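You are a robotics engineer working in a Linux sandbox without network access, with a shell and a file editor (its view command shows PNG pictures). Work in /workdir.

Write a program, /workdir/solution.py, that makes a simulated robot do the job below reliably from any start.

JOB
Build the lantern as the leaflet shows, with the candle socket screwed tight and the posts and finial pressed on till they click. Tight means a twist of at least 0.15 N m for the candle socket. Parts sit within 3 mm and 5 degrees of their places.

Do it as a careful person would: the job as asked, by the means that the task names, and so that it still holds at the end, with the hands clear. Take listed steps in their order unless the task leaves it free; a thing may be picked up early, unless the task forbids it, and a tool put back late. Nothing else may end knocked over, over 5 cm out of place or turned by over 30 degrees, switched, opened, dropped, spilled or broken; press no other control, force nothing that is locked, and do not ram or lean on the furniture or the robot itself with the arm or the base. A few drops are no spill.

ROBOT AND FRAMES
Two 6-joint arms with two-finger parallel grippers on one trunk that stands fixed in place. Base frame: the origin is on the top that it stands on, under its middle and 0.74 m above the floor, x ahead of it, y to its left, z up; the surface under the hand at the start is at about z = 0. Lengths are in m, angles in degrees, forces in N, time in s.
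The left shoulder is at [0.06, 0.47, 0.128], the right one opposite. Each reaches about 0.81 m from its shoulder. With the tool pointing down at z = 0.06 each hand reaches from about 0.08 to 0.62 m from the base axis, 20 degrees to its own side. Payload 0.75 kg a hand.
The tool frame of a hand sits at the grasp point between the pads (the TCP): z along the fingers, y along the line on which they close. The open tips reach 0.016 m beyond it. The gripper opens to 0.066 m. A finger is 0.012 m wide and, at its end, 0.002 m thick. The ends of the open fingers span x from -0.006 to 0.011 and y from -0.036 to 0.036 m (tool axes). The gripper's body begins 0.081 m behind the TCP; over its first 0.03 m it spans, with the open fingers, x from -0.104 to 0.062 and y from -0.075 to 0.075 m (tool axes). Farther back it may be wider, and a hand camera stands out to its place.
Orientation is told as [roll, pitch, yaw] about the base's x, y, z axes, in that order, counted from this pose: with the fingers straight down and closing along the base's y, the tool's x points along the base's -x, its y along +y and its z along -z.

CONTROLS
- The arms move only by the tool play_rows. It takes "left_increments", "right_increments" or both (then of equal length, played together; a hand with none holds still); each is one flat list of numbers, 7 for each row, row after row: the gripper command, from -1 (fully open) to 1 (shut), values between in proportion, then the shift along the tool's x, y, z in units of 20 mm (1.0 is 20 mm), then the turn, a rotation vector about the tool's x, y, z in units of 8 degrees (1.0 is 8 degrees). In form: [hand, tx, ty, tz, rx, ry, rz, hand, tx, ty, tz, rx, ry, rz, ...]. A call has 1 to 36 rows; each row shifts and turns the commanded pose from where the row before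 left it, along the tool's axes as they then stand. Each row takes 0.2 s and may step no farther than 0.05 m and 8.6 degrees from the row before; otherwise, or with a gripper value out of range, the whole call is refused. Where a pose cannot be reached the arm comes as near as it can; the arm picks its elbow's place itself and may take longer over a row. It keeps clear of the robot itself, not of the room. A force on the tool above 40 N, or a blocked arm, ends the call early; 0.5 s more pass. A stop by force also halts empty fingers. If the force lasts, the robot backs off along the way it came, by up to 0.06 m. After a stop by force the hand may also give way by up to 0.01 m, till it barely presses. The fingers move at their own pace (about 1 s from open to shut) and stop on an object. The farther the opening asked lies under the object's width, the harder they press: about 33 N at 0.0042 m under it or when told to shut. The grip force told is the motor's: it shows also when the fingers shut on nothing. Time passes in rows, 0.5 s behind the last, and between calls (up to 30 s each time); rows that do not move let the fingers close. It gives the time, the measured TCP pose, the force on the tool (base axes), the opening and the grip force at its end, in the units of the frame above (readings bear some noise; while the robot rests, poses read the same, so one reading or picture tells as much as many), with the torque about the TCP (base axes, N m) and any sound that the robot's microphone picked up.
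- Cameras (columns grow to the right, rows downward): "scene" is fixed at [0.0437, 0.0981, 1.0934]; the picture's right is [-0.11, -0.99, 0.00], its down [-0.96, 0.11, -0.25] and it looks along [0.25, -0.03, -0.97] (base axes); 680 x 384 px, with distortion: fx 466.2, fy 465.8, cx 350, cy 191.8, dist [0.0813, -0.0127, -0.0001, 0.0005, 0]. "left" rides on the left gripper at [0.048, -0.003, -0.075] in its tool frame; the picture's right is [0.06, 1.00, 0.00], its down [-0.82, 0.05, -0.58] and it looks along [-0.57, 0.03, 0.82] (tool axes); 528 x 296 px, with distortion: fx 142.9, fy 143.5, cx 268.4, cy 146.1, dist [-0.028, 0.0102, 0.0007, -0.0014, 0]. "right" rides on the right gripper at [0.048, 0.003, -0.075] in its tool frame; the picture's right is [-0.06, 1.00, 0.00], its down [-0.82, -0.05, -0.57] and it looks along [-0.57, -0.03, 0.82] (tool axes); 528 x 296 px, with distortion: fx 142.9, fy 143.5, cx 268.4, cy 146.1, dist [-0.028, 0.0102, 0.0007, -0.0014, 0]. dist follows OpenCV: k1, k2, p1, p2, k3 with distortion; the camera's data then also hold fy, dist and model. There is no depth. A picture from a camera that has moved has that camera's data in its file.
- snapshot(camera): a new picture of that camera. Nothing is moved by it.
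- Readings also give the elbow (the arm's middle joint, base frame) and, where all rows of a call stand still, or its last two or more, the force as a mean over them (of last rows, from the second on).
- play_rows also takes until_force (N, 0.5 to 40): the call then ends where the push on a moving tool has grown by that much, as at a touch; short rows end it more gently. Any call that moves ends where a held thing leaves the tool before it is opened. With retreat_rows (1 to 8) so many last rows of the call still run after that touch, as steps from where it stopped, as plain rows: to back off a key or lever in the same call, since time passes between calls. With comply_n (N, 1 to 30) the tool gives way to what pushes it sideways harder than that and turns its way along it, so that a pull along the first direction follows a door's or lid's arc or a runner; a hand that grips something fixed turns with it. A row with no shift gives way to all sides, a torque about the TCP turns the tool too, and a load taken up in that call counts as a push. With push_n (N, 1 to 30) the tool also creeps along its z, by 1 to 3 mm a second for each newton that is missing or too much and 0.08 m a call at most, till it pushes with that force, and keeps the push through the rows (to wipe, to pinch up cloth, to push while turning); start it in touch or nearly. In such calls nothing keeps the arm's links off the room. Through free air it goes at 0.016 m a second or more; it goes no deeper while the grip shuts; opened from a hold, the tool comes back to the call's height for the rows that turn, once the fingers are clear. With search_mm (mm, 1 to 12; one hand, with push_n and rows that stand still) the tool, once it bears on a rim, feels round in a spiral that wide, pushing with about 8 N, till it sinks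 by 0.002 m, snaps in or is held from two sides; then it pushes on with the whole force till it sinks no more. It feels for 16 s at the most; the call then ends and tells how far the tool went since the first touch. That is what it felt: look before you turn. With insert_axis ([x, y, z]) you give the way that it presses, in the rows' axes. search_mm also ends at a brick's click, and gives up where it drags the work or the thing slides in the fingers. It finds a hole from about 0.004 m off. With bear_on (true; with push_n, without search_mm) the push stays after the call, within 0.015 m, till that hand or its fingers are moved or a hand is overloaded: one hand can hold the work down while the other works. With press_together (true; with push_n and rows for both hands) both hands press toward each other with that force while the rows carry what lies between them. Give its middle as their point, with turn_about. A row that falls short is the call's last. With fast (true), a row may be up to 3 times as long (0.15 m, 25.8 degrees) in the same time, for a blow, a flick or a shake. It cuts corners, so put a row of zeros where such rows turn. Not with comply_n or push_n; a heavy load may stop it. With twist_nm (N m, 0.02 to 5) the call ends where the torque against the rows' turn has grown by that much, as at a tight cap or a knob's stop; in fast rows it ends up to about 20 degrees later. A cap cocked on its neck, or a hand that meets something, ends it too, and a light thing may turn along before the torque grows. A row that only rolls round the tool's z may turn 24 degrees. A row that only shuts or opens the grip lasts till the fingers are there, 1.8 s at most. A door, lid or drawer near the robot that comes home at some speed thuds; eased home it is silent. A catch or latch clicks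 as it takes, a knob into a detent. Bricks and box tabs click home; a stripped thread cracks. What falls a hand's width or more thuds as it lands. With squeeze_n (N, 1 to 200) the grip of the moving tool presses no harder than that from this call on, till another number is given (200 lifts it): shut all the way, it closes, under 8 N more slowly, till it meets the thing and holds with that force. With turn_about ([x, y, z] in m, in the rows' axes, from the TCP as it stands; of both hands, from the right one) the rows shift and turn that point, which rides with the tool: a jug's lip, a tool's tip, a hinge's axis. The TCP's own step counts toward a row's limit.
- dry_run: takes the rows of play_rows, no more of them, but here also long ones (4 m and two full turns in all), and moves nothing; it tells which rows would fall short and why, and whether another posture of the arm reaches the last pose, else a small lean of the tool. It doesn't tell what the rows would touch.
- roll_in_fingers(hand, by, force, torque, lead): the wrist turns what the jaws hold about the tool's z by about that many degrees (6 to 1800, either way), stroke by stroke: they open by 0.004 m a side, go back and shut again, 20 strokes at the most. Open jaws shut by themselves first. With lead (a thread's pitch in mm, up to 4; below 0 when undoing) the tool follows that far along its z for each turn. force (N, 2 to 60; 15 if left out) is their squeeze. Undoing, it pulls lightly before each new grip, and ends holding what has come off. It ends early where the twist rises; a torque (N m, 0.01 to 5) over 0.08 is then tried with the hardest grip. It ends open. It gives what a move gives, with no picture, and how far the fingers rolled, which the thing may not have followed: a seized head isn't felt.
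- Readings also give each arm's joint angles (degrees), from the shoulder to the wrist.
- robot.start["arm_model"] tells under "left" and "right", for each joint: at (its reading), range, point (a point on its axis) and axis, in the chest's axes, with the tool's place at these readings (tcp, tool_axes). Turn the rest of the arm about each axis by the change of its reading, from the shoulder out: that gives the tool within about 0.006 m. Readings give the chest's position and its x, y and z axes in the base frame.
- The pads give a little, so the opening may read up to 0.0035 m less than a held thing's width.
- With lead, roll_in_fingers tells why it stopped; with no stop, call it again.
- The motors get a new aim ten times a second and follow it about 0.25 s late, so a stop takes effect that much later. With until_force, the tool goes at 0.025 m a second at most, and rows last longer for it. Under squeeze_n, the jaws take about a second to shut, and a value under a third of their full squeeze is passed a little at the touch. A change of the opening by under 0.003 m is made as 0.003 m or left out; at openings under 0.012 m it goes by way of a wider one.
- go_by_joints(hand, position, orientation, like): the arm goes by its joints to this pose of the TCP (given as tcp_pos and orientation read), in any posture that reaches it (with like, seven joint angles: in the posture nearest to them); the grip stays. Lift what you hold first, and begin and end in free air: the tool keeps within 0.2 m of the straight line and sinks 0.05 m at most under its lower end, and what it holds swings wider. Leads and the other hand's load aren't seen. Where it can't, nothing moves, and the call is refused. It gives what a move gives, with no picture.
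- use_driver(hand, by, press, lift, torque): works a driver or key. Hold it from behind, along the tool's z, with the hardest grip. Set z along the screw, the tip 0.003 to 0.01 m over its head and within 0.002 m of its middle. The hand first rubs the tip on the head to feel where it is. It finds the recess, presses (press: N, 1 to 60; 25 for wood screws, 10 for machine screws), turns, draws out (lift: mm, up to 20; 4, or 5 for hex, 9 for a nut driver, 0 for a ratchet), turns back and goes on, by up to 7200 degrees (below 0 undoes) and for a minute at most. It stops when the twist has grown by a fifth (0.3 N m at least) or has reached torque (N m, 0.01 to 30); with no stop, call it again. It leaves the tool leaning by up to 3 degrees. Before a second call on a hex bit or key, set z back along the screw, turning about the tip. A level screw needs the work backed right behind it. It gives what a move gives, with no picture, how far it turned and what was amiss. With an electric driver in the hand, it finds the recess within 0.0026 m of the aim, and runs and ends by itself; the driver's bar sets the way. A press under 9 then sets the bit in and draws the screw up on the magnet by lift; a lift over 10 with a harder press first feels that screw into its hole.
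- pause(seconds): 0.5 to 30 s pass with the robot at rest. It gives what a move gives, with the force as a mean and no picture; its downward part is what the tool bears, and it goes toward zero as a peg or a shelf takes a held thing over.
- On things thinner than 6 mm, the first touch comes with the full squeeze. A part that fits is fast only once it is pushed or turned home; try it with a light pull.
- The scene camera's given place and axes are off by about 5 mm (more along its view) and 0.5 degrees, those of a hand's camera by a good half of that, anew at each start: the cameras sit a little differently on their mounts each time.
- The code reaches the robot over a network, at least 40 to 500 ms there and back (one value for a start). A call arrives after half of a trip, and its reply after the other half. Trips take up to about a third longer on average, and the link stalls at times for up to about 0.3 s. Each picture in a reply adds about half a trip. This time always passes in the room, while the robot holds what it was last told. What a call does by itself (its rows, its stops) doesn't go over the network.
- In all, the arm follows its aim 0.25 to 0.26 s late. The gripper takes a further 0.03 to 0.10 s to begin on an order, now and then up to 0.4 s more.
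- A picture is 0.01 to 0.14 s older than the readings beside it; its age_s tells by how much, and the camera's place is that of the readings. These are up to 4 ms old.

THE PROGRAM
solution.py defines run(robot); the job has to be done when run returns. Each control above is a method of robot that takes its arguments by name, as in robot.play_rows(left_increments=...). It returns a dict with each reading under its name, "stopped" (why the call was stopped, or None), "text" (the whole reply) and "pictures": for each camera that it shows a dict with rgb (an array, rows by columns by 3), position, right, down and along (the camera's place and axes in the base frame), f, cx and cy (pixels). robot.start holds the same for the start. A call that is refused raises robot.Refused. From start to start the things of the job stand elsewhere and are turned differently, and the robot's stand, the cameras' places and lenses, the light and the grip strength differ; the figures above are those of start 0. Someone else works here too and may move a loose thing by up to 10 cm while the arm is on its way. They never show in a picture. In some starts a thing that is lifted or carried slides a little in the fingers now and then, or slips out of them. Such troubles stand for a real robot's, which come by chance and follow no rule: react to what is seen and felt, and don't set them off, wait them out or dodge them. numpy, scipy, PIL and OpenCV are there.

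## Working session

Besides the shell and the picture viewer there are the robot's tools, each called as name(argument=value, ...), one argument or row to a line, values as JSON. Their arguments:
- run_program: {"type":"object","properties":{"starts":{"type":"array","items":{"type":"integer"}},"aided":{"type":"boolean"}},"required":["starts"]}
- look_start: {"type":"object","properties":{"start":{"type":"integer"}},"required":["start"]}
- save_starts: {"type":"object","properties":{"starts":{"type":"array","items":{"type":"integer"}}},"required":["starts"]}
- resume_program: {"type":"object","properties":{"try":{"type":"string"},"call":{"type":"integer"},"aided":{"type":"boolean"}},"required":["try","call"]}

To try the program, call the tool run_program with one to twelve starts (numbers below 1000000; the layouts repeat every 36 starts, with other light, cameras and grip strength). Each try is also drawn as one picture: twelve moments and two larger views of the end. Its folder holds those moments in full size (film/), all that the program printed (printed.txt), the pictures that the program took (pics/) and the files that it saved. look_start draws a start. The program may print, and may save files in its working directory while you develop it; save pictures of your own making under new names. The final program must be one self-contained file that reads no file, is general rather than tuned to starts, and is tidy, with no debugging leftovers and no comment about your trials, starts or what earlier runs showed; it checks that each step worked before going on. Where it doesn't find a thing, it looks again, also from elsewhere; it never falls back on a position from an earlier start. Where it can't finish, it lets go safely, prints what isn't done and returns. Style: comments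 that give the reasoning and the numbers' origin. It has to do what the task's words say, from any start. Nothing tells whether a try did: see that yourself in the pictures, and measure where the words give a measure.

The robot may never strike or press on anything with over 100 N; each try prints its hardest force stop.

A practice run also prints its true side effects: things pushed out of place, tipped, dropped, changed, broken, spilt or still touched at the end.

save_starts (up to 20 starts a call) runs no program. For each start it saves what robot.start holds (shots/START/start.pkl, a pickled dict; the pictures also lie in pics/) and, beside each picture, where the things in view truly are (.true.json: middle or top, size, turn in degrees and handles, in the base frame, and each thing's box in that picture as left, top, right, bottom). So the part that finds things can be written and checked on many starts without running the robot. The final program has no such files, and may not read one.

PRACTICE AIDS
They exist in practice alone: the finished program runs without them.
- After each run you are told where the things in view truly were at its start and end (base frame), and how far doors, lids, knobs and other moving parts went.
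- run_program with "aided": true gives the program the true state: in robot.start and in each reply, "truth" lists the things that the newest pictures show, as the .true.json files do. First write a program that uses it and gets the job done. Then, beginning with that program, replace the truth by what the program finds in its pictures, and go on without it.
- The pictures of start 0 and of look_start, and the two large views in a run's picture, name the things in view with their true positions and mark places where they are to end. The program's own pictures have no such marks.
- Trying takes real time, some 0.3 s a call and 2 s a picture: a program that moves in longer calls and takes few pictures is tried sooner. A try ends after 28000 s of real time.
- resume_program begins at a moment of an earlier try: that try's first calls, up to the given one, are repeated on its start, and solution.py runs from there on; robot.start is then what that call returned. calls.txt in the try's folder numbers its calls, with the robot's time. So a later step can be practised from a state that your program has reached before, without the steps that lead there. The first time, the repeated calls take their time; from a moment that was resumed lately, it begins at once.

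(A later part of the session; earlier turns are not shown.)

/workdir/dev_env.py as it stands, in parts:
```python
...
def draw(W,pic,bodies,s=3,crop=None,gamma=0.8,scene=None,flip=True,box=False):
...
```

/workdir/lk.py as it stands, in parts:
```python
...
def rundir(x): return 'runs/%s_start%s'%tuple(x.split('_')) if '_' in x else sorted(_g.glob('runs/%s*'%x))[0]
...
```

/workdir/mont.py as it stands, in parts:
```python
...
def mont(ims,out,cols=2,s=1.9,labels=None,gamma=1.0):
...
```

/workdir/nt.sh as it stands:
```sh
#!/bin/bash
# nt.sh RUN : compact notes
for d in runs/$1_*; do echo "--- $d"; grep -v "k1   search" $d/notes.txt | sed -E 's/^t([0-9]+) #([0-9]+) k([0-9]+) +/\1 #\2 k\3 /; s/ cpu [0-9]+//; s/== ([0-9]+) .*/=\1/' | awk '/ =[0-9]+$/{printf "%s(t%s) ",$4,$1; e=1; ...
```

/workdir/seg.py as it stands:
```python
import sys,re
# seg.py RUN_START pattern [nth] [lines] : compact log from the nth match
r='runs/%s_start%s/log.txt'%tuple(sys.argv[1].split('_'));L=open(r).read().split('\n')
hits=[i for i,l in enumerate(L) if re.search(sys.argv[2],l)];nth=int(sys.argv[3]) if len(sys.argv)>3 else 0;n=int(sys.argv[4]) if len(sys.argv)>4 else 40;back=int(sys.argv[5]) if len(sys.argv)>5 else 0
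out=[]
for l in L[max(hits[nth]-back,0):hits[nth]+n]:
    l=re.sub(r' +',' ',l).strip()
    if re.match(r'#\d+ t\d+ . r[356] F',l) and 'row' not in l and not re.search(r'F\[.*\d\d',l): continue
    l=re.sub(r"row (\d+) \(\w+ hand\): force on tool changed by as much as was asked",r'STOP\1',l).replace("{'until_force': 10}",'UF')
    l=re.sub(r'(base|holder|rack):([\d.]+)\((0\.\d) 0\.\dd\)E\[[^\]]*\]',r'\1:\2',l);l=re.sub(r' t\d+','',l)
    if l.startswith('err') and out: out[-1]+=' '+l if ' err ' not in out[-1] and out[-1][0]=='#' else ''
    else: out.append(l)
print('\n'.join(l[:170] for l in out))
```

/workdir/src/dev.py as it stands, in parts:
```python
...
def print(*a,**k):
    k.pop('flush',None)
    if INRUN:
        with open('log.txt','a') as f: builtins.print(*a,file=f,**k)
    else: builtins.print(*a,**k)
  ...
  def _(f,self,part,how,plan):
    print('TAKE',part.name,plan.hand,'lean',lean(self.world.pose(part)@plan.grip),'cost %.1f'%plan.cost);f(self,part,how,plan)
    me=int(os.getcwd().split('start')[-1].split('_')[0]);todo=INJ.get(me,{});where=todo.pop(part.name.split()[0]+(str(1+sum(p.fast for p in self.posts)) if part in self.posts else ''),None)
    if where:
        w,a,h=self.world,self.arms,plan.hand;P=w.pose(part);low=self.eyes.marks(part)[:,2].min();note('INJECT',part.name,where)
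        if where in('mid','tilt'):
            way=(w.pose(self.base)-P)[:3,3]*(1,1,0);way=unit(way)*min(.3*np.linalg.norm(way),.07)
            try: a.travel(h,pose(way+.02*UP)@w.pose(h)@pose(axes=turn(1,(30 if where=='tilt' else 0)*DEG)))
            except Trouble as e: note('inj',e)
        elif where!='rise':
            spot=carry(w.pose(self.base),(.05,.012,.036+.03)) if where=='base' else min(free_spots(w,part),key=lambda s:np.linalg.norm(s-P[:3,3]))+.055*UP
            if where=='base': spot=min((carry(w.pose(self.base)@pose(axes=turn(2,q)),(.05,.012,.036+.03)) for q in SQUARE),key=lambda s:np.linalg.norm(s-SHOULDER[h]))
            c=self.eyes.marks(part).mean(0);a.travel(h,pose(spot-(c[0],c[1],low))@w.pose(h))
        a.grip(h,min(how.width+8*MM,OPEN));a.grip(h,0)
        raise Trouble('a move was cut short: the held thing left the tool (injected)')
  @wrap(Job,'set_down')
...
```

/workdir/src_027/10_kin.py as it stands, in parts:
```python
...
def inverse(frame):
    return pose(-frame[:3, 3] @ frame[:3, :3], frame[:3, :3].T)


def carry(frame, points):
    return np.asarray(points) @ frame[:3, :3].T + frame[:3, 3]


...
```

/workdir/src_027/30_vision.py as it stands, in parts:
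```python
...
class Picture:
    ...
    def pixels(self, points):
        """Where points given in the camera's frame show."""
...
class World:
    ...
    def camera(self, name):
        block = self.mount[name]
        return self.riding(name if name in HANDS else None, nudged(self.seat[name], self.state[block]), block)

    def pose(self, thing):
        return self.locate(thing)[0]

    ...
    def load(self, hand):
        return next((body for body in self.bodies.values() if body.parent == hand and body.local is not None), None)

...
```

run_program(
  starts=[2001,2002,2003,2004,2005,2006,2007,2008,108,109,112,122],
  aided=true,
)

```text
start 2001: the program ran to its end; ended at 965 s after 451 calls; force stops 0; side effects: none; picture: runs/027_start2001/film.png
truly, at the start (base frame, m): lantern base middle [0.195, 0.055, 0.026], turned -95.0 degrees; drip dish middle [0.132, 0.355, 0.006], turned -16.0 degrees; lantern candle middle [0.205, 0.489, 0.031], turned -119.0 degrees; blue pane middle [0.229, -0.138, 0.072], turned -68.0 degrees; yellow pane middle [0.312, -0.104, 0.072], turned -68.0 degrees; red pane middle [0.27, -0.121, 0.072], turned -68.0 degrees; green pane middle [0.184, -0.157, 0.072], turned -68.0 degrees; top frame middle [0.453, -0.268, 0.007], turned 176.0 degrees; tin roof middle [0.178, -0.302, 0.04], turned -104.0 degrees; candle socket middle [0.062, 0.199, 0.015], turned -154.0 degrees; grooved post middle [0.327, 0.4, 0.088], turned -56.0 degrees; grooved post middle [0.359, 0.353, 0.088], turned -56.0 degrees; grooved post middle [0.391, 0.307, 0.088], turned -56.0 degrees; grooved post middle [0.422, 0.261, 0.088], turned -56.0 degrees; roof finial middle [0.175, 0.19, 0.013], turned 43.0 degrees; pane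 holder middle [0.248, -0.13, 0.017], turned -68.0 degrees
truly, at the end (base frame, m): lantern base middle [0.194, 0.056, 0.026], turned -96.0 degrees; yellow pane middle [0.19, 0.001, 0.1], turned -5.0 degrees; red pane middle [0.14, 0.062, 0.1], turned -96.0 degrees; green pane middle [0.2, 0.11, 0.1], turned -6.0 degrees; top frame middle [0.194, 0.057, 0.173], turned -96.0 degrees; tin roof middle [0.194, 0.057, 0.209], turned 174.0 degrees; grooved post middle [0.145, 0.116, 0.1], turned -96.0 degrees; grooved post middle [0.254, 0.106, 0.1], turned -95.0 degrees; grooved post middle [0.134, 0.007, 0.1], turned -96.0 degrees; grooved post middle [0.243, -0.004, 0.1], turned -95.0 degrees; roof finial middle [0.132, 0.179, 0.014], turned 52.0 degrees; tack tin middle [0.64, -0.45, 0.146], turned -90.0 degrees; post holder middle [0.373, 0.331, 0.012], turned -56.0 degrees; pane holder middle [0.248, -0.131, 0.017], turned -68.0 degrees
GAVE UP the finial

start 2002: the program ran to its end; ended at 1417 s after 590 calls; force stops 0; side effects: none; picture: runs/027_start2002/film.png
truly, at the start (base frame, m): lantern base middle [0.172, 0.175, 0.026], turned 38.0 degrees; drip dish middle [0.428, 0.084, 0.006], turned 49.0 degrees; lantern candle middle [0.24, 0.444, 0.031], turned 82.0 degrees; blue pane middle [0.306, -0.063, 0.072], turned -97.0 degrees; yellow pane middle [0.395, -0.074, 0.072], turned -97.0 degrees; red pane middle [0.35, -0.069, 0.072], turned -97.0 degrees; green pane middle [0.258, -0.057, 0.072], turned -97.0 degrees; top frame middle [0.376, -0.403, 0.007], turned 22.0 degrees; tin roof middle [0.055, -0.199, 0.04], turned 2.0 degrees; candle socket middle [0.186, -0.089, 0.015], turned -57.0 degrees; grooved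 post middle [0.355, 0.332, 0.088], turned -88.0 degrees; grooved post middle [0.358, 0.276, 0.088], turned -88.0 degrees; grooved post middle [0.36, 0.22, 0.088], turned -88.0 degrees; grooved post middle [0.362, 0.164, 0.088], turned -88.0 degrees; roof finial middle [0.287, 0.377, 0.013], turned -169.0 degrees; pane holder middle [0.327, -0.066, 0.017], turned -97.0 degrees
truly, at the end (base frame, m): lantern base middle [0.171, 0.176, 0.026], turned 38.0 degrees; red pane middle [0.128, 0.141, 0.1], turned -53.0 degrees; top frame middle [0.172, 0.175, 0.173], turned -53.0 degrees; tin roof middle [0.172, 0.175, 0.209], turned 37.0 degrees; grooved post middle [0.094, 0.186, 0.1], turned -142.0 degrees; grooved post middle [0.161, 0.099, 0.1], turned -52.0 degrees; roof finial middle [0.172, 0.175, 0.254], turned 86.0 degrees; glue tin middle [0.64, 0.53, 0.159], turned -90.0 degrees; tack tin middle [0.64, -0.45, 0.146], turned -90.0 degrees; beeswax tin middle [0.64, 0.66, 0.139], turned -90.0 degrees

start 2003: the program ran to its end; ended at 1276 s after 629 calls; force stops 0; side effects: none; picture: runs/027_start2003/film.png
truly, at the start (base frame, m): lantern base middle [0.259, 0.052, 0.026], turned 84.0 degrees; drip dish middle [0.458, 0.058, 0.006], turned 69.0 degrees; lantern candle middle [0.502, 0.249, 0.031], turned -47.0 degrees; blue pane middle [0.35, -0.116, 0.072], turned -86.0 degrees; yellow pane middle [0.439, -0.11, 0.072], turned -86.0 degrees; red pane middle [0.394, -0.113, 0.072], turned -86.0 degrees; green pane middle [0.302, -0.119, 0.072], turned -86.0 degrees; top frame middle [0.39, -0.287, 0.007], turned 91.0 degrees; tin roof middle [0.045, -0.2, 0.04], turned 19.0 degrees; candle socket middle [0.216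, 0.457, 0.015], turned -86.0 degrees; grooved post middle [0.346, 0.387, 0.088], turned -108.0 degrees; grooved post middle [0.329, 0.334, 0.088], turned -108.0 degrees; grooved post middle [0.312, 0.281, 0.088], turned -108.0 degrees; grooved post middle [0.294, 0.228, 0.088], turned -108.0 degrees; roof finial middle [0.182, 0.263, 0.013], turned -11.0 degrees; pane holder middle [0.371, -0.114, 0.017], turned -86.0 degrees
truly, at the end (base frame, m): lantern base middle [0.257, 0.052, 0.026], turned 84.0 degrees; red pane middle [0.253, -0.002, 0.1], turned 174.0 degrees; green pane middle [0.203, 0.058, 0.1], turned -96.0 degrees; top frame middle [0.258, 0.052, 0.173], turned 175.0 degrees; tin roof middle [0.257, 0.051, 0.209], turned -95.0 degrees; grooved post middle [0.307, -0.008, 0.1], turned 175.0 degrees; grooved post middle [0.197, 0.003, 0.1], turned 175.0 degrees; grooved post middle [0.208, 0.112, 0.1], turned 174.0 degrees; roof finial middle [0.257, 0.051, 0.254], turned 94.0 degrees; glue tin middle [0.64, 0.53, 0.159], turned -90.0 degrees; tack tin middle [0.64, -0.45, 0.146], turned -90.0 degrees; beeswax tin middle [0.64, 0.66, 0.139], turned -90.0 degrees

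start 2004: the program ran to its end; ended at 3375 s after 872 calls; force stops 0; side effects: none; picture: runs/027_start2004/film.png
truly, at the start (base frame, m): lantern base middle [0.093, 0.163, 0.026], turned 96.0 degrees; drip dish middle [0.369, -0.004, 0.006], turned 78.0 degrees; lantern candle middle [0.252, 0.473, 0.031], turned 138.0 degrees; blue pane middle [0.182, -0.003, 0.072], turned -81.0 degrees; yellow pane middle [0.271, 0.011, 0.072], turned -81.0 degrees; red pane middle [0.226, 0.004, 0.072], turned -81.0 degrees; green pane middle [0.134, -0.011, 0.072], turned -81.0 degrees; top frame middle [0.377, -0.227, 0.007], turned -162.0 degrees; tin roof middle [0.13, -0.208, 0.04], turned -131.0 degrees; candle socket middle [0.144, 0.325, 0.015], turned -43.0 degrees; grooved post middle [0.276, 0.374, 0.088], turned -84.0 degrees; grooved post middle [0.282, 0.318, 0.088], turned -84.0 degrees; grooved post middle [0.287, 0.262, 0.088], turned -84.0 degrees; grooved post middle [0.293, 0.207, 0.088], turned -84.0 degrees; roof finial middle [0.471, 0.181, 0.013], turned -57.0 degrees; tack tin middle [0.64, -0.35, 0.146], turned -90.0 degrees
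truly, at the end (base frame, m): lantern base middle [0.092, 0.164, 0.026], turned 96.0 degrees; drip dish middle [0.092, 0.163, 0.042], turned 46.0 degrees; lantern candle middle [0.091, 0.164, 0.087], turned 92.0 degrees; blue pane middle [0.182, -0.003, 0.072], turned -81.0 degrees; yellow pane middle [0.271, 0.011, 0.072], turned -81.0 degrees; red pane middle [0.226, 0.004, 0.072], turned -81.0 degrees; green pane middle [0.134, -0.011, 0.072], turned -81.0 degrees; top frame middle [0.377, -0.227, 0.007], turned -162.0 degrees; tin roof middle [0.13, -0.208, 0.04], turned -131.0 degrees; candle socket middle [0.092, 0.164, 0.057], turned 130.0 degrees; grooved post middle [0.031, 0.213, 0.1], turned -175.0 degrees; grooved post middle [0.281, 0.319, 0.088], turned -84.0 degrees; grooved post middle [0.286, 0.263, 0.088], turned -84.0 degrees; grooved post middle [0.309, 0.2, 0.036], turned -85.0 degrees; roof finial middle [0.471, 0.181, 0.013], turned -57.0 degrees; glue tin middle [0.64, 0.63, 0.159], turned -90.0 degrees
GAVE UP the second post

start 2005: the program ran to its end; ended at 1317 s after 575 calls; force stops 0; side effects: none; picture: runs/027_start2005/film.png
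truly, at the start (base frame, m): lantern base middle [0.232, 0.192, 0.026], turned -79.0 degrees; drip dish middle [0.052, 0.279, 0.006], turned -147.0 degrees; lantern candle middle [0.411, 0.387, 0.031], turned -156.0 degrees; blue pane middle [0.255, 0.016, 0.072], turned -99.0 degrees; yellow pane middle [0.344, 0.001, 0.072], turned -99.0 degrees; red pane middle [0.3, 0.008, 0.072], turned -99.0 degrees; green pane middle [0.208, 0.024, 0.072], turned -99.0 degrees; top frame middle [0.44, -0.238, 0.007], turned 34.0 degrees; tin roof middle [0.132, -0.211, 0.04], turned 46.0 degrees; candle socket middle [0.377, 0.196, 0.015], turned -166.0 degrees; grooved post middle [0.313, 0.541, 0.088], turned -86.0 degrees; grooved post middle [0.317, 0.485, 0.088], turned -86.0 degrees; grooved post middle [0.32, 0.429, 0.088], turned -86.0 degrees; grooved post middle [0.324, 0.373, 0.088], turned -86.0 degrees; roof finial middle [0.449, 0.201, 0.013], turned 158.0 degrees; post holder middle [0.319, 0.457, 0.012], turned -86.0 degrees
truly, at the end (base frame, m): lantern base middle [0.228, 0.195, 0.026], turned -80.0 degrees; yellow pane middle [0.238, 0.14, 0.1], turned 10.0 degrees; red pane middle [0.174, 0.184, 0.1], turned -79.0 degrees; top frame middle [0.229, 0.195, 0.173], turned -170.0 degrees; tin roof middle [0.229, 0.196, 0.209], turned 100.0 degrees; grooved post middle [0.164, 0.239, 0.1], turned -170.0 degrees; grooved post middle [0.292, 0.151, 0.1], turned -170.0 degrees; grooved post middle [0.184, 0.131, 0.1], turned -81.0 degrees; roof finial middle [0.229, 0.196, 0.254], turned -169.0 degrees; post holder middle [0.317, 0.457, 0.012], turned -86.0 degrees; tack tin middle [0.64, -0.35, 0.146], turned -90.0 degrees

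start 2006: the program ran to its end; ended at 1031 s after 516 calls; force stops 0; side effects: none; picture: runs/027_start2006/film.png
truly, at the start (base frame, m): lantern base middle [0.312, 0.045, 0.026], turned -88.0 degrees; drip dish middle [0.261, 0.28, 0.006], turned -17.0 degrees; lantern candle middle [0.408, 0.204, 0.031], turned 93.0 degrees; blue pane middle [0.292, -0.14, 0.072], turned -92.0 degrees; yellow pane middle [0.382, -0.144, 0.072], turned -92.0 degrees; red pane middle [0.337, -0.142, 0.072], turned -92.0 degrees; green pane middle [0.244, -0.138, 0.072], turned -92.0 degrees; top frame middle [0.412, -0.333, 0.007], turned -158.0 degrees; tin roof middle [0.112, -0.259, 0.04], turned -99.0 degrees; candle socket middle [0.131, 0.049, 0.015], turned -27.0 degrees; grooved post middle [0.493, 0.312, 0.088], turned -97.0 degrees; grooved post middle [0.486, 0.257, 0.088], turned -97.0 degrees; grooved post middle [0.478, 0.201, 0.088], turned -97.0 degrees; grooved post middle [0.471, 0.146, 0.088], turned -97.0 degrees; roof finial middle [0.478, 0.448, 0.013], turned -116.0 degrees; pane holder middle [0.313, -0.141, 0.017], turned -92.0 degrees
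truly, at the end (base frame, m): lantern base middle [0.31, 0.048, 0.026], turned -89.0 degrees; yellow pane middle [0.313, -0.007, 0.1], turned -179.0 degrees; red pane middle [0.255, 0.047, 0.1], turned -89.0 degrees; green pane middle [0.31, 0.102, 0.1], turned 1.0 degrees; top frame middle [0.311, 0.047, 0.173], turned 1.0 degrees; tin roof middle [0.312, 0.046, 0.209], turned -178.0 degrees; grooved post middle [0.366, -0.006, 0.1], turned -178.0 degrees; grooved post middle [0.256, -0.009, 0.1], turned -178.0 degrees; grooved post middle [0.364, 0.104, 0.1], turned -178.0 degrees; grooved post middle [0.254, 0.101, 0.1], turned -178.0 degrees; roof finial middle [0.312, 0.046, 0.254], turned 145.0 degrees; tack tin middle [0.64, -0.45, 0.146], turned -90.0 degrees; pane holder middle [0.313, -0.141, 0.017], turned -94.0 degrees

start 2007: the program ran to its end; ended at 1160 s after 479 calls; force stops 0; side effects: none; picture: runs/027_start2007/film.png
truly, at the start (base frame, m): lantern base middle [0.26, 0.067, 0.026], turned -19.0 degrees; drip dish middle [0.12, 0.345, 0.006], turned -6.0 degrees; lantern candle middle [0.109, 0.087, 0.031], turned 104.0 degrees; blue pane middle [0.283, -0.112, 0.072], turned -94.0 degrees; yellow pane middle [0.373, -0.119, 0.072], turned -94.0 degrees; red pane middle [0.328, -0.116, 0.072], turned -94.0 degrees; green pane middle [0.235, -0.109, 0.072], turned -94.0 degrees; top frame middle [0.446, -0.329, 0.007], turned -164.0 degrees; tin roof middle [0.087, -0.261, 0.04], turned 164.0 degrees; candle socket middle [0.485, 0.253, 0.015], turned -7.0 degrees; grooved post middle [0.33, 0.458, 0.088], turned -97.0 degrees; grooved post middle [0.323, 0.402, 0.088], turned -97.0 degrees; grooved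 post middle [0.317, 0.346, 0.088], turned -97.0 degrees; grooved post middle [0.311, 0.291, 0.088], turned -97.0 degrees; roof finial middle [0.406, 0.264, 0.013], turned 132.0 degrees; pane holder middle [0.304, -0.114, 0.017], turned -94.0 degrees
truly, at the end (base frame, m): lantern base middle [0.258, 0.068, 0.026], turned -19.0 degrees; blue pane middle [0.31, 0.05, 0.1], turned -109.0 degrees; yellow pane middle [0.241, 0.015, 0.1], turned -19.0 degrees; red pane middle [0.206, 0.087, 0.1], turned -109.0 degrees; top frame middle [0.258, 0.067, 0.173], turned 161.0 degrees; tin roof middle [0.259, 0.067, 0.209], turned 71.0 degrees; grooved post middle [0.224, 0.138, 0.1], turned -109.0 degrees; grooved post middle [0.292, -0.002, 0.1], turned -109.0 degrees; grooved post middle [0.328, 0.102, 0.1], turned -109.0 degrees; grooved post middle [0.188, 0.034, 0.1], turned 161.0 degrees; roof finial middle [0.259, 0.067, 0.254], turned -88.0 degrees; post holder middle [0.319, 0.374, 0.012], turned -96.0 degrees; tack tin middle [0.64, -0.45, 0.146], turned -90.0 degrees; glue tin middle [0.64, 0.53, 0.159], turned -90.0 degrees; beeswax tin middle [0.64, 0.66, 0.139], turned -90.0 degrees

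start 2008: the program ran to its end; ended at 1252 s after 548 calls; force stops 0; side effects: none; picture: runs/027_start2008/film.png
truly, at the start (base frame, m): lantern base middle [0.28, -0.009, 0.026], turned 87.0 degrees; drip dish middle [0.213, 0.311, 0.006], turned -179.0 degrees; lantern candle middle [0.04, 0.173, 0.031], turned 116.0 degrees; blue pane middle [0.321, -0.177, 0.072], turned -108.0 degrees; yellow pane middle [0.406, -0.205, 0.072], turned -108.0 degrees; red pane middle [0.363, -0.191, 0.072], turned -108.0 degrees; green pane middle [0.275, -0.162, 0.072], turned -108.0 degrees; top frame middle [0.355, -0.427, 0.007], turned -69.0 degrees; tin roof middle [0.111, -0.251, 0.04], turned -156.0 degrees; candle socket middle [0.09, 0.008, 0.015], turned 28.0 degrees; grooved post middle [0.323, 0.327, 0.088], turned -56.0 degrees; grooved post middle [0.355, 0.28, 0.088], turned -56.0 degrees; grooved post middle [0.386, 0.234, 0.088], turned -56.0 degrees; grooved post middle [0.417, 0.187, 0.088], turned -56.0 degrees; roof finial middle [0.138, 0.115, 0.013], turned 159.0 degrees; pane holder middle [0.341, -0.183, 0.017], turned -108.0 degrees
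truly, at the end (base frame, m): lantern base middle [0.279, -0.011, 0.026], turned 86.0 degrees; yellow pane middle [0.274, -0.065, 0.1], turned 176.0 degrees; red pane middle [0.224, -0.006, 0.1], turned -94.0 degrees; top frame middle [0.279, -0.011, 0.173], turned -4.0 degrees; tin roof middle [0.279, -0.012, 0.209], turned -94.0 degrees; grooved post middle [0.33, -0.07, 0.1], turned -93.0 degrees; grooved post middle [0.228, 0.047, 0.1], turned -94.0 degrees; grooved post middle [0.22, -0.062, 0.1], turned -94.0 degrees; roof finial middle [0.279, -0.012, 0.254], turned 47.0 degrees; tack tin middle [0.64, -0.55, 0.146], turned -90.0 degrees

start 108: the program ran to its end; ended at 1204 s after 500 calls; force stops 1, the hardest at 40 N; side effects: none; picture: runs/027_start108/film.png
truly, at the start (base frame, m): lantern base middle [0.365, 0.074, 0.026], turned 174.0 degrees; drip dish middle [0.166, 0.119, 0.006], turned -153.0 degrees; lantern candle middle [0.475, 0.24, 0.031], turned 107.0 degrees; blue pane middle [0.268, -0.143, 0.072], turned -72.0 degrees; yellow pane middle [0.354, -0.115, 0.072], turned -72.0 degrees; red pane middle [0.311, -0.129, 0.072], turned -72.0 degrees; green pane middle [0.222, -0.157, 0.072], turned -72.0 degrees; top frame middle [0.434, -0.31, 0.007], turned 18.0 degrees; tin roof middle [0.237, -0.328, 0.04], turned -23.0 degrees; candle socket middle [0.505, 0.381, 0.015], turned 117.0 degrees; grooved post middle [0.292, 0.379, 0.088], turned -75.0 degrees; grooved post middle [0.306, 0.325, 0.088], turned -75.0 degrees; grooved post middle [0.32, 0.271, 0.088], turned -75.0 degrees; grooved post middle [0.335, 0.217, 0.088], turned -75.0 degrees; roof finial middle [0.285, 0.453, 0.013], turned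 -59.0 degrees; post holder middle [0.313, 0.298, 0.012], turned -75.0 degrees
truly, at the end (base frame, m): lantern base middle [0.364, 0.074, 0.026], turned 174.0 degrees; yellow pane middle [0.36, 0.018, 0.1], turned -6.0 degrees; red pane middle [0.309, 0.078, 0.1], turned -96.0 degrees; top frame middle [0.365, 0.073, 0.173], turned -6.0 degrees; tin roof middle [0.366, 0.072, 0.209], turned -96.0 degrees; grooved post middle [0.414, 0.014, 0.1], turned 175.0 degrees; grooved post middle [0.315, 0.134, 0.1], turned -96.0 degrees; grooved post middle [0.304, 0.025, 0.1], turned -97.0 degrees; roof finial middle [0.366, 0.072, 0.254], turned 111.0 degrees; glue tin middle [0.64, 0.53, 0.159], turned -90.0 degrees; tack tin middle [0.64, -0.45, 0.146], turned -90.0 degrees; beeswax tin middle [0.64, 0.66, 0.139], turned -90.0 degrees; pane holder middle [0.288, -0.136, 0.017], turned -72.0 degrees

start 109: the program ran to its end; ended at 1038 s after 492 calls; force stops 1, the hardest at 40 N; side effects: none; picture: runs/027_start109/film.png
truly, at the start (base frame, m): lantern base middle [0.276, 0.1, 0.026], turned -87.0 degrees; drip dish middle [0.425, 0.052, 0.006], turned -20.0 degrees; lantern candle middle [0.115, 0.146, 0.031], turned -39.0 degrees; blue pane middle [0.329, -0.084, 0.072], turned -72.0 degrees; yellow pane middle [0.415, -0.056, 0.072], turned -72.0 degrees; red pane middle [0.372, -0.07, 0.072], turned -72.0 degrees; green pane middle [0.283, -0.099, 0.072], turned -72.0 degrees; top frame middle [0.394, -0.311, 0.007], turned 130.0 degrees; tin roof middle [0.196, -0.309, 0.04], turned 84.0 degrees; candle socket middle [0.134, 0.332, 0.015], turned 112.0 degrees; grooved post middle [0.346, 0.398, 0.088], turned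 -86.0 degrees; grooved post middle [0.35, 0.342, 0.088], turned -86.0 degrees; grooved post middle [0.354, 0.286, 0.088], turned -86.0 degrees; grooved post middle [0.357, 0.23, 0.088], turned -86.0 degrees; roof finial middle [0.492, 0.352, 0.013], turned 133.0 degrees; pane holder middle [0.349, -0.077, 0.017], turned -72.0 degrees
truly, at the end (base frame, m): lantern base middle [0.276, 0.099, 0.026], turned -88.0 degrees; yellow pane middle [0.278, 0.044, 0.1], turned 2.0 degrees; red pane middle [0.22, 0.096, 0.1], turned -88.0 degrees; top frame middle [0.277, 0.1, 0.173], turned -88.0 degrees; tin roof middle [0.277, 0.099, 0.209], turned 2.0 degrees; grooved post middle [0.333, 0.046, 0.1], turned -178.0 degrees; grooved post middle [0.223, 0.042, 0.1], turned -177.0 degrees; grooved post middle [0.219, 0.152, 0.1], turned -178.0 degrees; roof finial middle [0.277, 0.099, 0.254], turned 100.0 degrees; glue tin middle [0.64, 0.53, 0.159], turned -90.0 degrees; tack tin middle [0.64, -0.45, 0.146], turned -90.0 degrees; beeswax tin middle [0.64, 0.66, 0.139], turned -90.0 degrees

start 112: the program ran to its end; ended at 1125 s after 445 calls; force stops 0; side effects: none; picture: runs/027_start112/film.png
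truly, at the start (base frame, m): lantern base middle [0.224, 0.013, 0.026], turned -88.0 degrees; drip dish middle [0.417, 0.097, 0.006], turned 156.0 degrees; lantern candle middle [0.086, 0.266, 0.031], turned 78.0 degrees; blue pane middle [0.29, -0.164, 0.072], turned -123.0 degrees; yellow pane middle [0.365, -0.213, 0.072], turned -123.0 degrees; red pane middle [0.327, -0.188, 0.072], turned -123.0 degrees; green pane middle [0.249, -0.138, 0.072], turned -123.0 degrees; top frame middle [0.416, -0.372, 0.007], turned -18.0 degrees; tin roof middle [0.018, -0.258, 0.04], turned -155.0 degrees; candle socket middle [0.359, 0.345, 0.015], turned 45.0 degrees; grooved post middle [0.214, 0.321, 0.088], turned -67.0 degrees; grooved post middle [0.235, 0.269, 0.088], turned -67.0 degrees; grooved post middle [0.257, 0.217, 0.088], turned -67.0 degrees; grooved post middle [0.279, 0.166, 0.088], turned -67.0 degrees; roof finial middle [0.068, 0.103, 0.013], turned -143.0 degrees; pane holder middle [0.307, -0.175, 0.017], turned -123.0 degrees
truly, at the end (base frame, m): lantern base middle [0.223, 0.014, 0.026], turned -88.0 degrees; yellow pane middle [0.224, -0.04, 0.1], turned -178.0 degrees; red pane middle [0.169, 0.013, 0.1], turned -88.0 degrees; top frame middle [0.224, 0.014, 0.173], turned 92.0 degrees; tin roof middle [0.224, 0.013, 0.209], turned -88.0 degrees; grooved post middle [0.166, 0.067, 0.1], turned -88.0 degrees; grooved post middle [0.17, -0.043, 0.1], turned -87.0 degrees; grooved post middle [0.28, -0.039, 0.1], turned -87.0 degrees; roof finial middle [0.224, 0.013, 0.254], turned 149.0 degrees; tack tin middle [0.59, -0.5, 0.146], turned -90.0 degrees; pane holder middle [0.305, -0.174, 0.017], turned -123.0 degrees

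start 122: the program ran to its end; ended at 1021 s after 484 calls; force stops 0; side effects: none; picture: runs/027_start122/film.png
truly, at the start (base frame, m): lantern base middle [0.224, 0.061, 0.026], turned 81.0 degrees; drip dish middle [0.18, 0.28, 0.006], turned -154.0 degrees; lantern candle middle [0.323, 0.506, 0.031], turned -72.0 degrees; blue pane middle [0.312, -0.113, 0.072], turned -100.0 degrees; yellow pane middle [0.4, -0.129, 0.072], turned -100.0 degrees; red pane middle [0.356, -0.121, 0.072], turned -100.0 degrees; green pane middle [0.265, -0.104, 0.072], turned -100.0 degrees; top frame middle [0.465, -0.332, 0.007], turned -180.0 degrees; tin roof middle [0.188, -0.296, 0.04], turned 87.0 degrees; candle socket middle [0.373, 0.433, 0.015], turned -139.0 degrees; grooved post middle [0.273, 0.382, 0.088], turned -93.0 degrees; grooved post middle [0.27, 0.326, 0.088], turned -93.0 degrees; grooved post middle [0.267, 0.27, 0.088], turned -93.0 degrees; grooved post middle [0.265, 0.214, 0.088], turned -93.0 degrees; roof finial middle [0.353, 0.209, 0.013], turned -89.0 degrees; pane holder middle [0.332, -0.117, 0.017], turned -100.0 degrees
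truly, at the end (base frame, m): lantern base middle [0.222, 0.061, 0.026], turned 81.0 degrees; red pane middle [0.215, 0.007, 0.1], turned -9.0 degrees; top frame middle [0.223, 0.06, 0.173], turned -99.0 degrees; tin roof middle [0.222, 0.059, 0.209], turned 81.0 degrees; grooved post middle [0.268, -0.002, 0.1], turned 172.0 degrees; grooved post middle [0.285, 0.107, 0.1], turned 171.0 degrees; roof finial middle [0.222, 0.059, 0.254], turned 134.0 degrees; glue tin middle [0.64, 0.53, 0.159], turned -90.0 degrees; tack tin middle [0.64, -0.45, 0.146], turned -90.0 degrees; beeswax tin middle [0.64, 0.66, 0.139], turned -90.0 degrees; post holder middle [0.266, 0.3, 0.012], turned -93.0 degrees
```

```bash
cd /workdir; sed -i 's/grep -v "k1   search"/grep -v "k1   search\\|snapshot keys"/' nt.sh; ./nt.sh 027 2>&1 | sed -E 's/a move was cut short: //; s/the held thing left the tool/slip/' | cut -c1-150 | grep -v "short [0-9]\|(injected)"; grep RIDGES runs/027_*/log.txt
```

```text
--- runs/027_start108
=0(t110) =1(t156) 
190 #60 k22 SET socket on None lean -20
254 #88 k31 NOT IN socket
=2(t378) =3(t428) =4(t495) 
563 #216 k69 #216 t563 l r6  F[-2  5 -2] w22.0 row 4 (left hand): force on tool passed its limit at 40 N (readings are from after stop) {'heard': 'sna
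=5(t570) =6(t629) =7(t687) 
796 #317 k103 SLID blue pane [-3.2 -0.0 5.6]mm [-0.0 -1.8 -0.3]d
=8(t836) =9(t968) =10(t1040) =11(t1108) 
1150 #473 k162 SLID finial [-0.9 -0.9 1.2]mm [13.5 1.1 -5.5]d
1190 #495 k170 CENTRE [ 1.6 -1. ] E[-0.4 1.0 -0.7] moved [-0.4 -0.5  0.5] 1
=12(t1194) 
--- runs/027_start109
=0(t114) =1(t151) =2(t289) =3(t328) 
384 #162 k54 #162 t384 l r6  F[-4 12 41] w21.9 row 6 (left hand): force on tool passed its limit at 40 N (readings are from after stop) {'heard': 'sna
=4(t390) =5(t450) =6(t496) =7(t555) =8(t664) =9(t776) =10(t838) 
894 #416 k145 NOT IN roof
=11(t921) 
946 #445 k155 SET finial on None lean 13
1026 #487 k168 CENTRE [ 1.8 -1.6] E[-0.5 -1.3 -0.5] moved [-1.1  0.1  1.1] 1
=12(t1030) 
--- runs/027_start112
=0(t151) =1(t196) =2(t360) =3(t409) =4(t460) 
500 #175 k60 SLID post 2 [-1.6 0.0 6.7]mm [-0.0 -1.2 0.1]d
=5(t530) =6(t587) =7(t648) =8(t785) =9(t908) =10(t977) =11(t1045) 
1107 #440 k161 CENTRE [ 0.4 -0.1] E[-0.4 0.2 0.2] moved [ 1.  -0.5  0.5] 0
=12(t1113) 
--- runs/027_start122
=0(t108) =1(t143) =2(t301) =3(t347) =4(t410) =5(t466) =6(t516) =7(t559) =8(t680) =9(t798) =10(t858) 
867 #404 k137 TROUBLE the roof is not where it was 
869 #406 k138 search roof scene k138 0.23561452518880377 m0.26 err 2 1s
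=11(t938) 
1009 #479 k163 CENTRE [ 2.  -2.6] E[1.9 -0.6 -0.2] moved [-1.7  0.9 -0.4] 2
=12(t1013) 
--- runs/027_start2001
=0(t123) =1(t158) =2(t300) 
318 #113 k36 INJECT candle tilt
318 #113 k36 inj there is no room for the left arm
=3(t383) =4(t426) =5(t482) =6(t525) =7(t578) =8(t680) =9(t793) =10(t856) =11(t893) 
913 #431 k154 INJECT finial mid
913 #431 k154 inj there is no room for the left arm
915 #432 k154 #432 t915 l r3  F[ 2 -1 -4] w36.4  {'heard': 'thud'}
930 #439 k157 TROUBLE no grip takes the finial to its place regrip
930 #441 k159 TROUBLE no grip takes the finial to its place 
930 #443 k161 TROUBLE no grip takes the finial to its place regrip
930 #445 k163 TROUBLE no grip takes the finial to its place 
930 #447 k165 TROUBLE no grip takes the finial to its place regrip
930 #449 k167 GAVE UP the finial

--- runs/027_start2002
=0(t103) =1(t136) =2(t273) =3(t317) 
336 #135 k46 INJECT post 4 mid
747 #246 k107 TROUBLE the post 4 is nowhere to be seen regrip
777 #254 k111 search post 4 scene k111 0.2800136968425955 m0.35 err 1 3s
=4(t853) =5(t902) =6(t948) =7(t987) =8(t1093) =9(t1204) 
1226 #489 k192 INJECT frame rise
=10(t1302) =11(t1355) 
1401 #585 k228 CENTRE [ 1.3 -0.7] E[1.3 1.2 0.2] moved [-1.4  0.1 -0.2] 1
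=12(t1405) 
--- runs/027_start2003
=0(t117) =1(t149) 
172 #59 k24 SET socket on None lean -10
=2(t326) 
344 #128 k41 INJECT candle tilt
393 #149 k48 #149 t393 l r4  F[-1  2 -2] w0.0 row 4 (left hand): held thing left tool 
393 #149 k48 TROUBLE stopped in row 4 (left hand): slip; the commanded pose is now the measured one regrip
454 #180 k60 NOT IN candle
=3(t470) =4(t532) =5(t599) 
618 #268 k88 INJECT post 2 mid
618 #268 k88 inj there is no room for the left arm
=6(t681) 
726 #326 k106 SLID post 2 [0.4 0.3 7.6]mm [1.0 2.5 -0.0]d
=7(t749) =8(t865) 
914 #428 k143 NOT IN red pane
917 #432 k145 TROUBLE the red pane has slid in the fingers 
952 #452 k151 TROUBLE the red pane can no longer be placed with that grip regrip
1062 #516 k176 TROUBLE the yellow pane is not where it was 
=9(t1070) 
1077 #524 k180 TROUBLE the frame is not where it was 
1094 #532 k184 search frame scene k184 0.6768787372834453 m0.76 err 4 1s
=10(t1156) =11(t1207) 
1264 #624 k222 CENTRE [ 1.7 -1.3] E[0.9 -1.1 -0.3] moved [-1.7  0.5 -0.1] 1
=12(t1268) 
--- runs/027_start2004
=0(t103) 
133 #40 k16 SLID dish [-1.0 0.5 -2.0]mm [0.9 1.2 3.8]d
=1(t148) 
171 #59 k23 SET socket on None lean -19
186 #66 k25 TROUBLE the socket is not where it was 
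225 #83 k33 SLID socket [2.8 -0.1 0.1]mm [0.8 13.3 0.7]d
=2(t351) =3(t407) =4(t463) 
488 #189 k66 INJECT post 1 mid
968 #309 k129 TROUBLE the post 1 is nowhere to be seen regrip
1440 #421 k192 TROUBLE the post 1 is nowhere to be seen 
1927 #534 k255 TROUBLE the post 1 is nowhere to be seen regrip
2408 #646 k318 TROUBLE the post 1 is nowhere to be seen 
2885 #758 k381 TROUBLE the post 1 is nowhere to be seen regrip
3364 #870 k444 GAVE UP the second post

--- runs/027_start2005
=0(t107) =1(t148) 
208 #76 k27 NOT IN socket
=2(t332) 
332 #121 k37 TRUE MOVE base [-3.  3.  0.] -1.0
352 #129 k39 INJECT candle mid
=3(t430) =4(t485) 
533 #220 k68 NOT IN post 2
536 #224 k70 SLID post 2 [-0.0 0.0 -0.3]mm [-4.6 -0.9 -0.6]d
=5(t570) =6(t649) 
669 #290 k89 INJECT post 1 mid
712 #303 k93 search post 1 scene k93 0.4020552602822989 m0.46 err 4 3s
=7(t783) 
833 #352 k110 SLID green pane [1.1 -0.1 -2.7]mm [-0.6 4.2 0.3]d
860 #370 k118 TROUBLE the green pane seems to sit 7 mm off its place 
=8(t929) =9(t1057) =10(t1159) =11(t1232) 
1300 #570 k191 CENTRE [1.4 0. ] E[0.4 -0.9 -0.2] moved [-0.4  0.4  0. ] 1
=12(t1304) 
--- runs/027_start2006
=0(t103) =1(t133) 
153 #58 k23 INJECT socket mid
=2(t306) =3(t346) =4(t392) =5(t449) 
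488 #221 k73 SLID post 2 [0.4 0.8 13.5]mm [-3.9 1.3 0.4]d
=6(t510) =7(t574) =8(t677) 
774 #371 k124 SLID yellow pane [-0.6 -0.0 6.0]mm [0.0 -0.6 -0.1]d
=9(t798) 
813 #398 k135 INJECT frame mid
=10(t892) =11(t935) 
958 #475 k165 SET finial on None lean 13
1019 #511 k178 CENTRE [ 1.7 -0.9] E[-0.3 0.9 -0.2] moved [-0.4  0.4  0.2] 1
=12(t1022) 
--- runs/027_start2007
=0(t129) 
149 #38 k15 INJECT dish mid
153 #40 k15 #40 t153 l r3  F[ 2 -1  2] w61.4  {'heard': 'thud'}
=1(t200) =2(t352) =3(t398) 
419 #149 k52 INJECT post 4 rise
=4(t499) =5(t549) =6(t613) =7(t668) =8(t781) =9(t928) =10(t984) =11(t1037) 
1060 #432 k156 INJECT finial rise
1114 #455 k164 SLID finial [0.4 2.6 1.9]mm [-16.5 2.1 1.2]d
1147 #474 k172 CENTRE [-0.9 -1. ] E[-2.4 -0.2 -0.2] moved [-0.1  0.6  0.3] 1
=12(t1150) 
--- runs/027_start2008
=0(t107) 
127 #36 k16 SLID dish [-0.1 0.0 -2.9]mm [1.1 1.1 -11.8]d
=1(t142) 
167 #55 k23 SET socket on None lean -18
=2(t338) 
358 #125 k40 INJECT candle tilt
=3(t446) =4(t516) =5(t570) =6(t624) =7(t677) 
776 #327 k108 TROUBLE the green pane can no longer be placed with that grip 
=8(t854) 
932 #401 k134 INJECT yellow pane rise
=9(t996) =10(t1062) =11(t1108) 
1138 #497 k175 INJECT finial table
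1167 #511 k179 search finial scene k179 0.5608041143950001 m0.59 err 2 1s
1237 #543 k192 CENTRE [ 1.4 -1.3] E[1.1 0.1 0.6] moved [-1.   0.2 -0.1] 1
=12(t1241) 
runs/027_start2003/log.txt:RIDGES [np.float32(8.880859), np.float32(3.859375)]
runs/027_start2003/log.txt:RIDGES [np.float32(16.25), np.float32(4.248047)]
runs/027_start2008/log.txt:RIDGES [np.float32(12.8515625), np.float32(14.777344)]
```

```bash
cd /workdir; export OMP_NUM_THREADS=1 OPENBLAS_NUM_THREADS=1; python3 seg.py 027_108 'passed its limit' 0 6 9 | cut -c1-230; python3 seg.py 027_109 'passed its limit' 0 6 9 | cut -c1-230;  python3 seg.py 027_2008 'RIDGES' 0 3 8 | cut -c1-200; python3 seg.py 027_2003 'RIDGES' 0 1 2 | cut -c1-200;python3 seg.py 027_2003 'RIDGES' 1 1 2 | cut -c1-200
python3 - <<'EOF'
import pickle,glob
for r in('2001','2003','2005','2008'):
    last=None
    for f in sorted(glob.glob('runs/027_start%s/looks/???.pkl'%r))[30:90]:
        T=pickle.load(open(f,'rb'))[3] or []
        for t in T:
            if t['name']=='lantern candle': last=t
    print(r,last)
EOF
```

```text
err [0.1 -0.9 4.5]mm [-0.5 -0.3 -0.1]d
#210 l r3 F[0 0 9] w22.2 err [0.4 -3.2 3.9]mm [-1.4 -0.6 0.2]d
#211 l r6 F[ 4 -5 5] w22.2
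short 3.9
look68 rl base:0.74 post1:0.87(10.3 5.0d)E[0.8 0.5 -0.2]
astray 6.3 [0.6 -0.9 1.4]mm [2.8 0.0 0.9]d
#214 l r6 F[-1 2 19] w22.5
#215 l r6 F[-2 2 22] w22.0
#216 l r6 F[-2 5 -2] w22.0 row 4 (left hand): force on tool passed its limit at 40 N (readings are from after stop) {'heard': 'snap'}
#217 l r6 F[-3 5 -2] w22.0
#218 l r3 F[0 0 0] w35.0
#219 l r9 F[-2 5 -4] w35.0 err [0.3 -1.2 -3.3]mm [0.2 0.2 -0.2]d
== 5 the second post cpu 95
#155 l r3 F[ 4 -4 12] w22.1 err [1.6 -4.4 3.2]mm [-1.7 -0.6 0.5]d
#156 l r6 F[ 5 -5 6] w22.1
short 3.2
look53 rl base:0.79 post4:0.86(11.4 5.9d)E[-0.2 0.4 0.3]
astray 6.9 [1.1 -0.5 1.9]mm [3.2 0.4 1.0]d
#159 l r6 F[-3 5 19] w22.2
#160 l r6 F[ 2 -1 29] w22.2
#161 l r6 F[ 0 0 24] w21.7
#162 l r6 F[-4 12 41] w21.9 row 6 (left hand): force on tool passed its limit at 40 N (readings are from after stop) {'heard': 'snap'}
#163 l r6 F[ 5 -6 -5] w21.9
#164 l r3 F[ 3 -3 -3] w34.9
#165 l r10 F[ 0 1 -3] w34.9 err [-1.4 -0.2 8.7]mm [-1.4 -0.5 0.3]d
== 4 the first post cpu 80
#132 r r16 F[6 1 7] w42.1
#133 l r7 F[ 1 -7 1] w66.0
search candle left k42 0.38512064683856473 m0.89 err 2 1s
search candle left k42 0 m0.00 err -1 0s
look42 l base:0.87 rack:0.80(0.1 0.0d) holder:0.91 frame:0.80(0.2 0.0d)E[-1.7 2.6 -0.4] roof:0.83(0.3 0.1d)E[0.4 1.6 -0.6] candle:0.86(14.4 122.5d)E[-0.3 -1.7 -0.3] finia
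#135 r r2 F[4 3 5] w42.1
#136 l r12 F[-1 5 -1] w66.0
look43 l base:0.90 candle:0.95(0.4 0.1d)E[-0.1 -1.2 -0.1]
RIDGES [np.float32(12.8515625), np.float32(14.777344)]
TAKE candle left lean 50 cost 6.1
#140 l r3 F[-1 3 0] w35.0
#138 l r24 F[-8 7 -2] w66.0
look44 l candle:1.00(0.8 0.2d)E[3.2 -4.0 -0.0]
RIDGES [np.float32(8.880859), np.float32(3.859375)]
#155 l r12 F[-8 8 -2] w66.0
look51 l candle:1.00(0.2 0.0d)E[0.4 -2.2 0.3]
RIDGES [np.float32(16.25), np.float32(4.248047)]
2001 {'name': 'lantern candle', 'centre': [0.194, 0.056, 0.087], 'size': [0.02, 0.02, 0.061], 'yaw': 163.0, 'tilt': 0, 'foot_top_z': [0.057, 0.118]}
2003 {'name': 'lantern candle', 'centre': [0.257, 0.052, 0.087], 'size': [0.02, 0.02, 0.061], 'yaw': -147.0, 'tilt': 0, 'foot_top_z': [0.057, 0.118]}
2005 {'name': 'lantern candle', 'centre': [0.228, 0.195, 0.087], 'size': [0.02, 0.02, 0.061], 'yaw': 144.0, 'tilt': 0, 'foot_top_z': [0.057, 0.118]}
2008 {'name': 'lantern candle', 'centre': [0.279, -0.012, 0.087], 'size': [0.02, 0.02, 0.061], 'yaw': 149.0, 'tilt': 180, 'foot_top_z': [0.057, 0.118]}
```

```bash
cd /workdir; export OMP_NUM_THREADS=1 OPENBLAS_NUM_THREADS=1; cat > t2.py <<'EOF'
from lk import *
ims=[]
for run,n in (('027_2008',42),('027_2008',44),('027_2008',46),('027_2003',43),('027_2003',45),('027_2003',47),('027_2003',52),('027_2003',54),('026_1003',67)):
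    job,pic,T=load(rundir(run),n,True);w=job.world;b=job.candle;box=80;s=6
    if not b.known: continue
    M=inverse(w.camera(pic.camera)[0])@w.pose(b)
    c=pic.pixels(carry(M,b.shape.corners.mean(0)))
    x0,y0=np.clip(c-box/2,0,pic.size-box).astype(int)
    im=np.ascontiguousarray(draw(w,pic,[],s=s,box=False,flip=False))
    for z,col in((.064,(255,0,0)),(-.007,(0,0,255))): cv2.circle(im,tuple(((pic.pixels(carry(M,[0,0,z]))+.5)*s).astype(int)),2,col,-1)
    ims.append(im[y0*s:(y0+box)*s,x0*s:(x0+box)*s][50:-50]);print(run,n,pic.camera,'eye',carry(inverse(M),[0,0,0])*1e3)
mont(ims,'v/a.png',cols=3,s=1)
EOF
python3 t2.py
```

```text
027_2008 42 left eye [-173.8  -41.6 -124.5]
027_2008 44 left eye [-194.3  -34.1   34.6]
027_2008 46 left eye [-72.5   5.5 135.5]
027_2003 43 left eye [-179.5   42.  -127.9]
027_2003 45 left eye [-180.2  -79.7   23.1]
027_2003 47 left eye [-139.5   -4.3   17.1]
027_2003 52 left eye [-179.1  -80.1   21.9]
027_2003 54 left eye [-136.4   -3.7   14.5]
026_1003 67 left eye [-173.   120.6   35.4]
```

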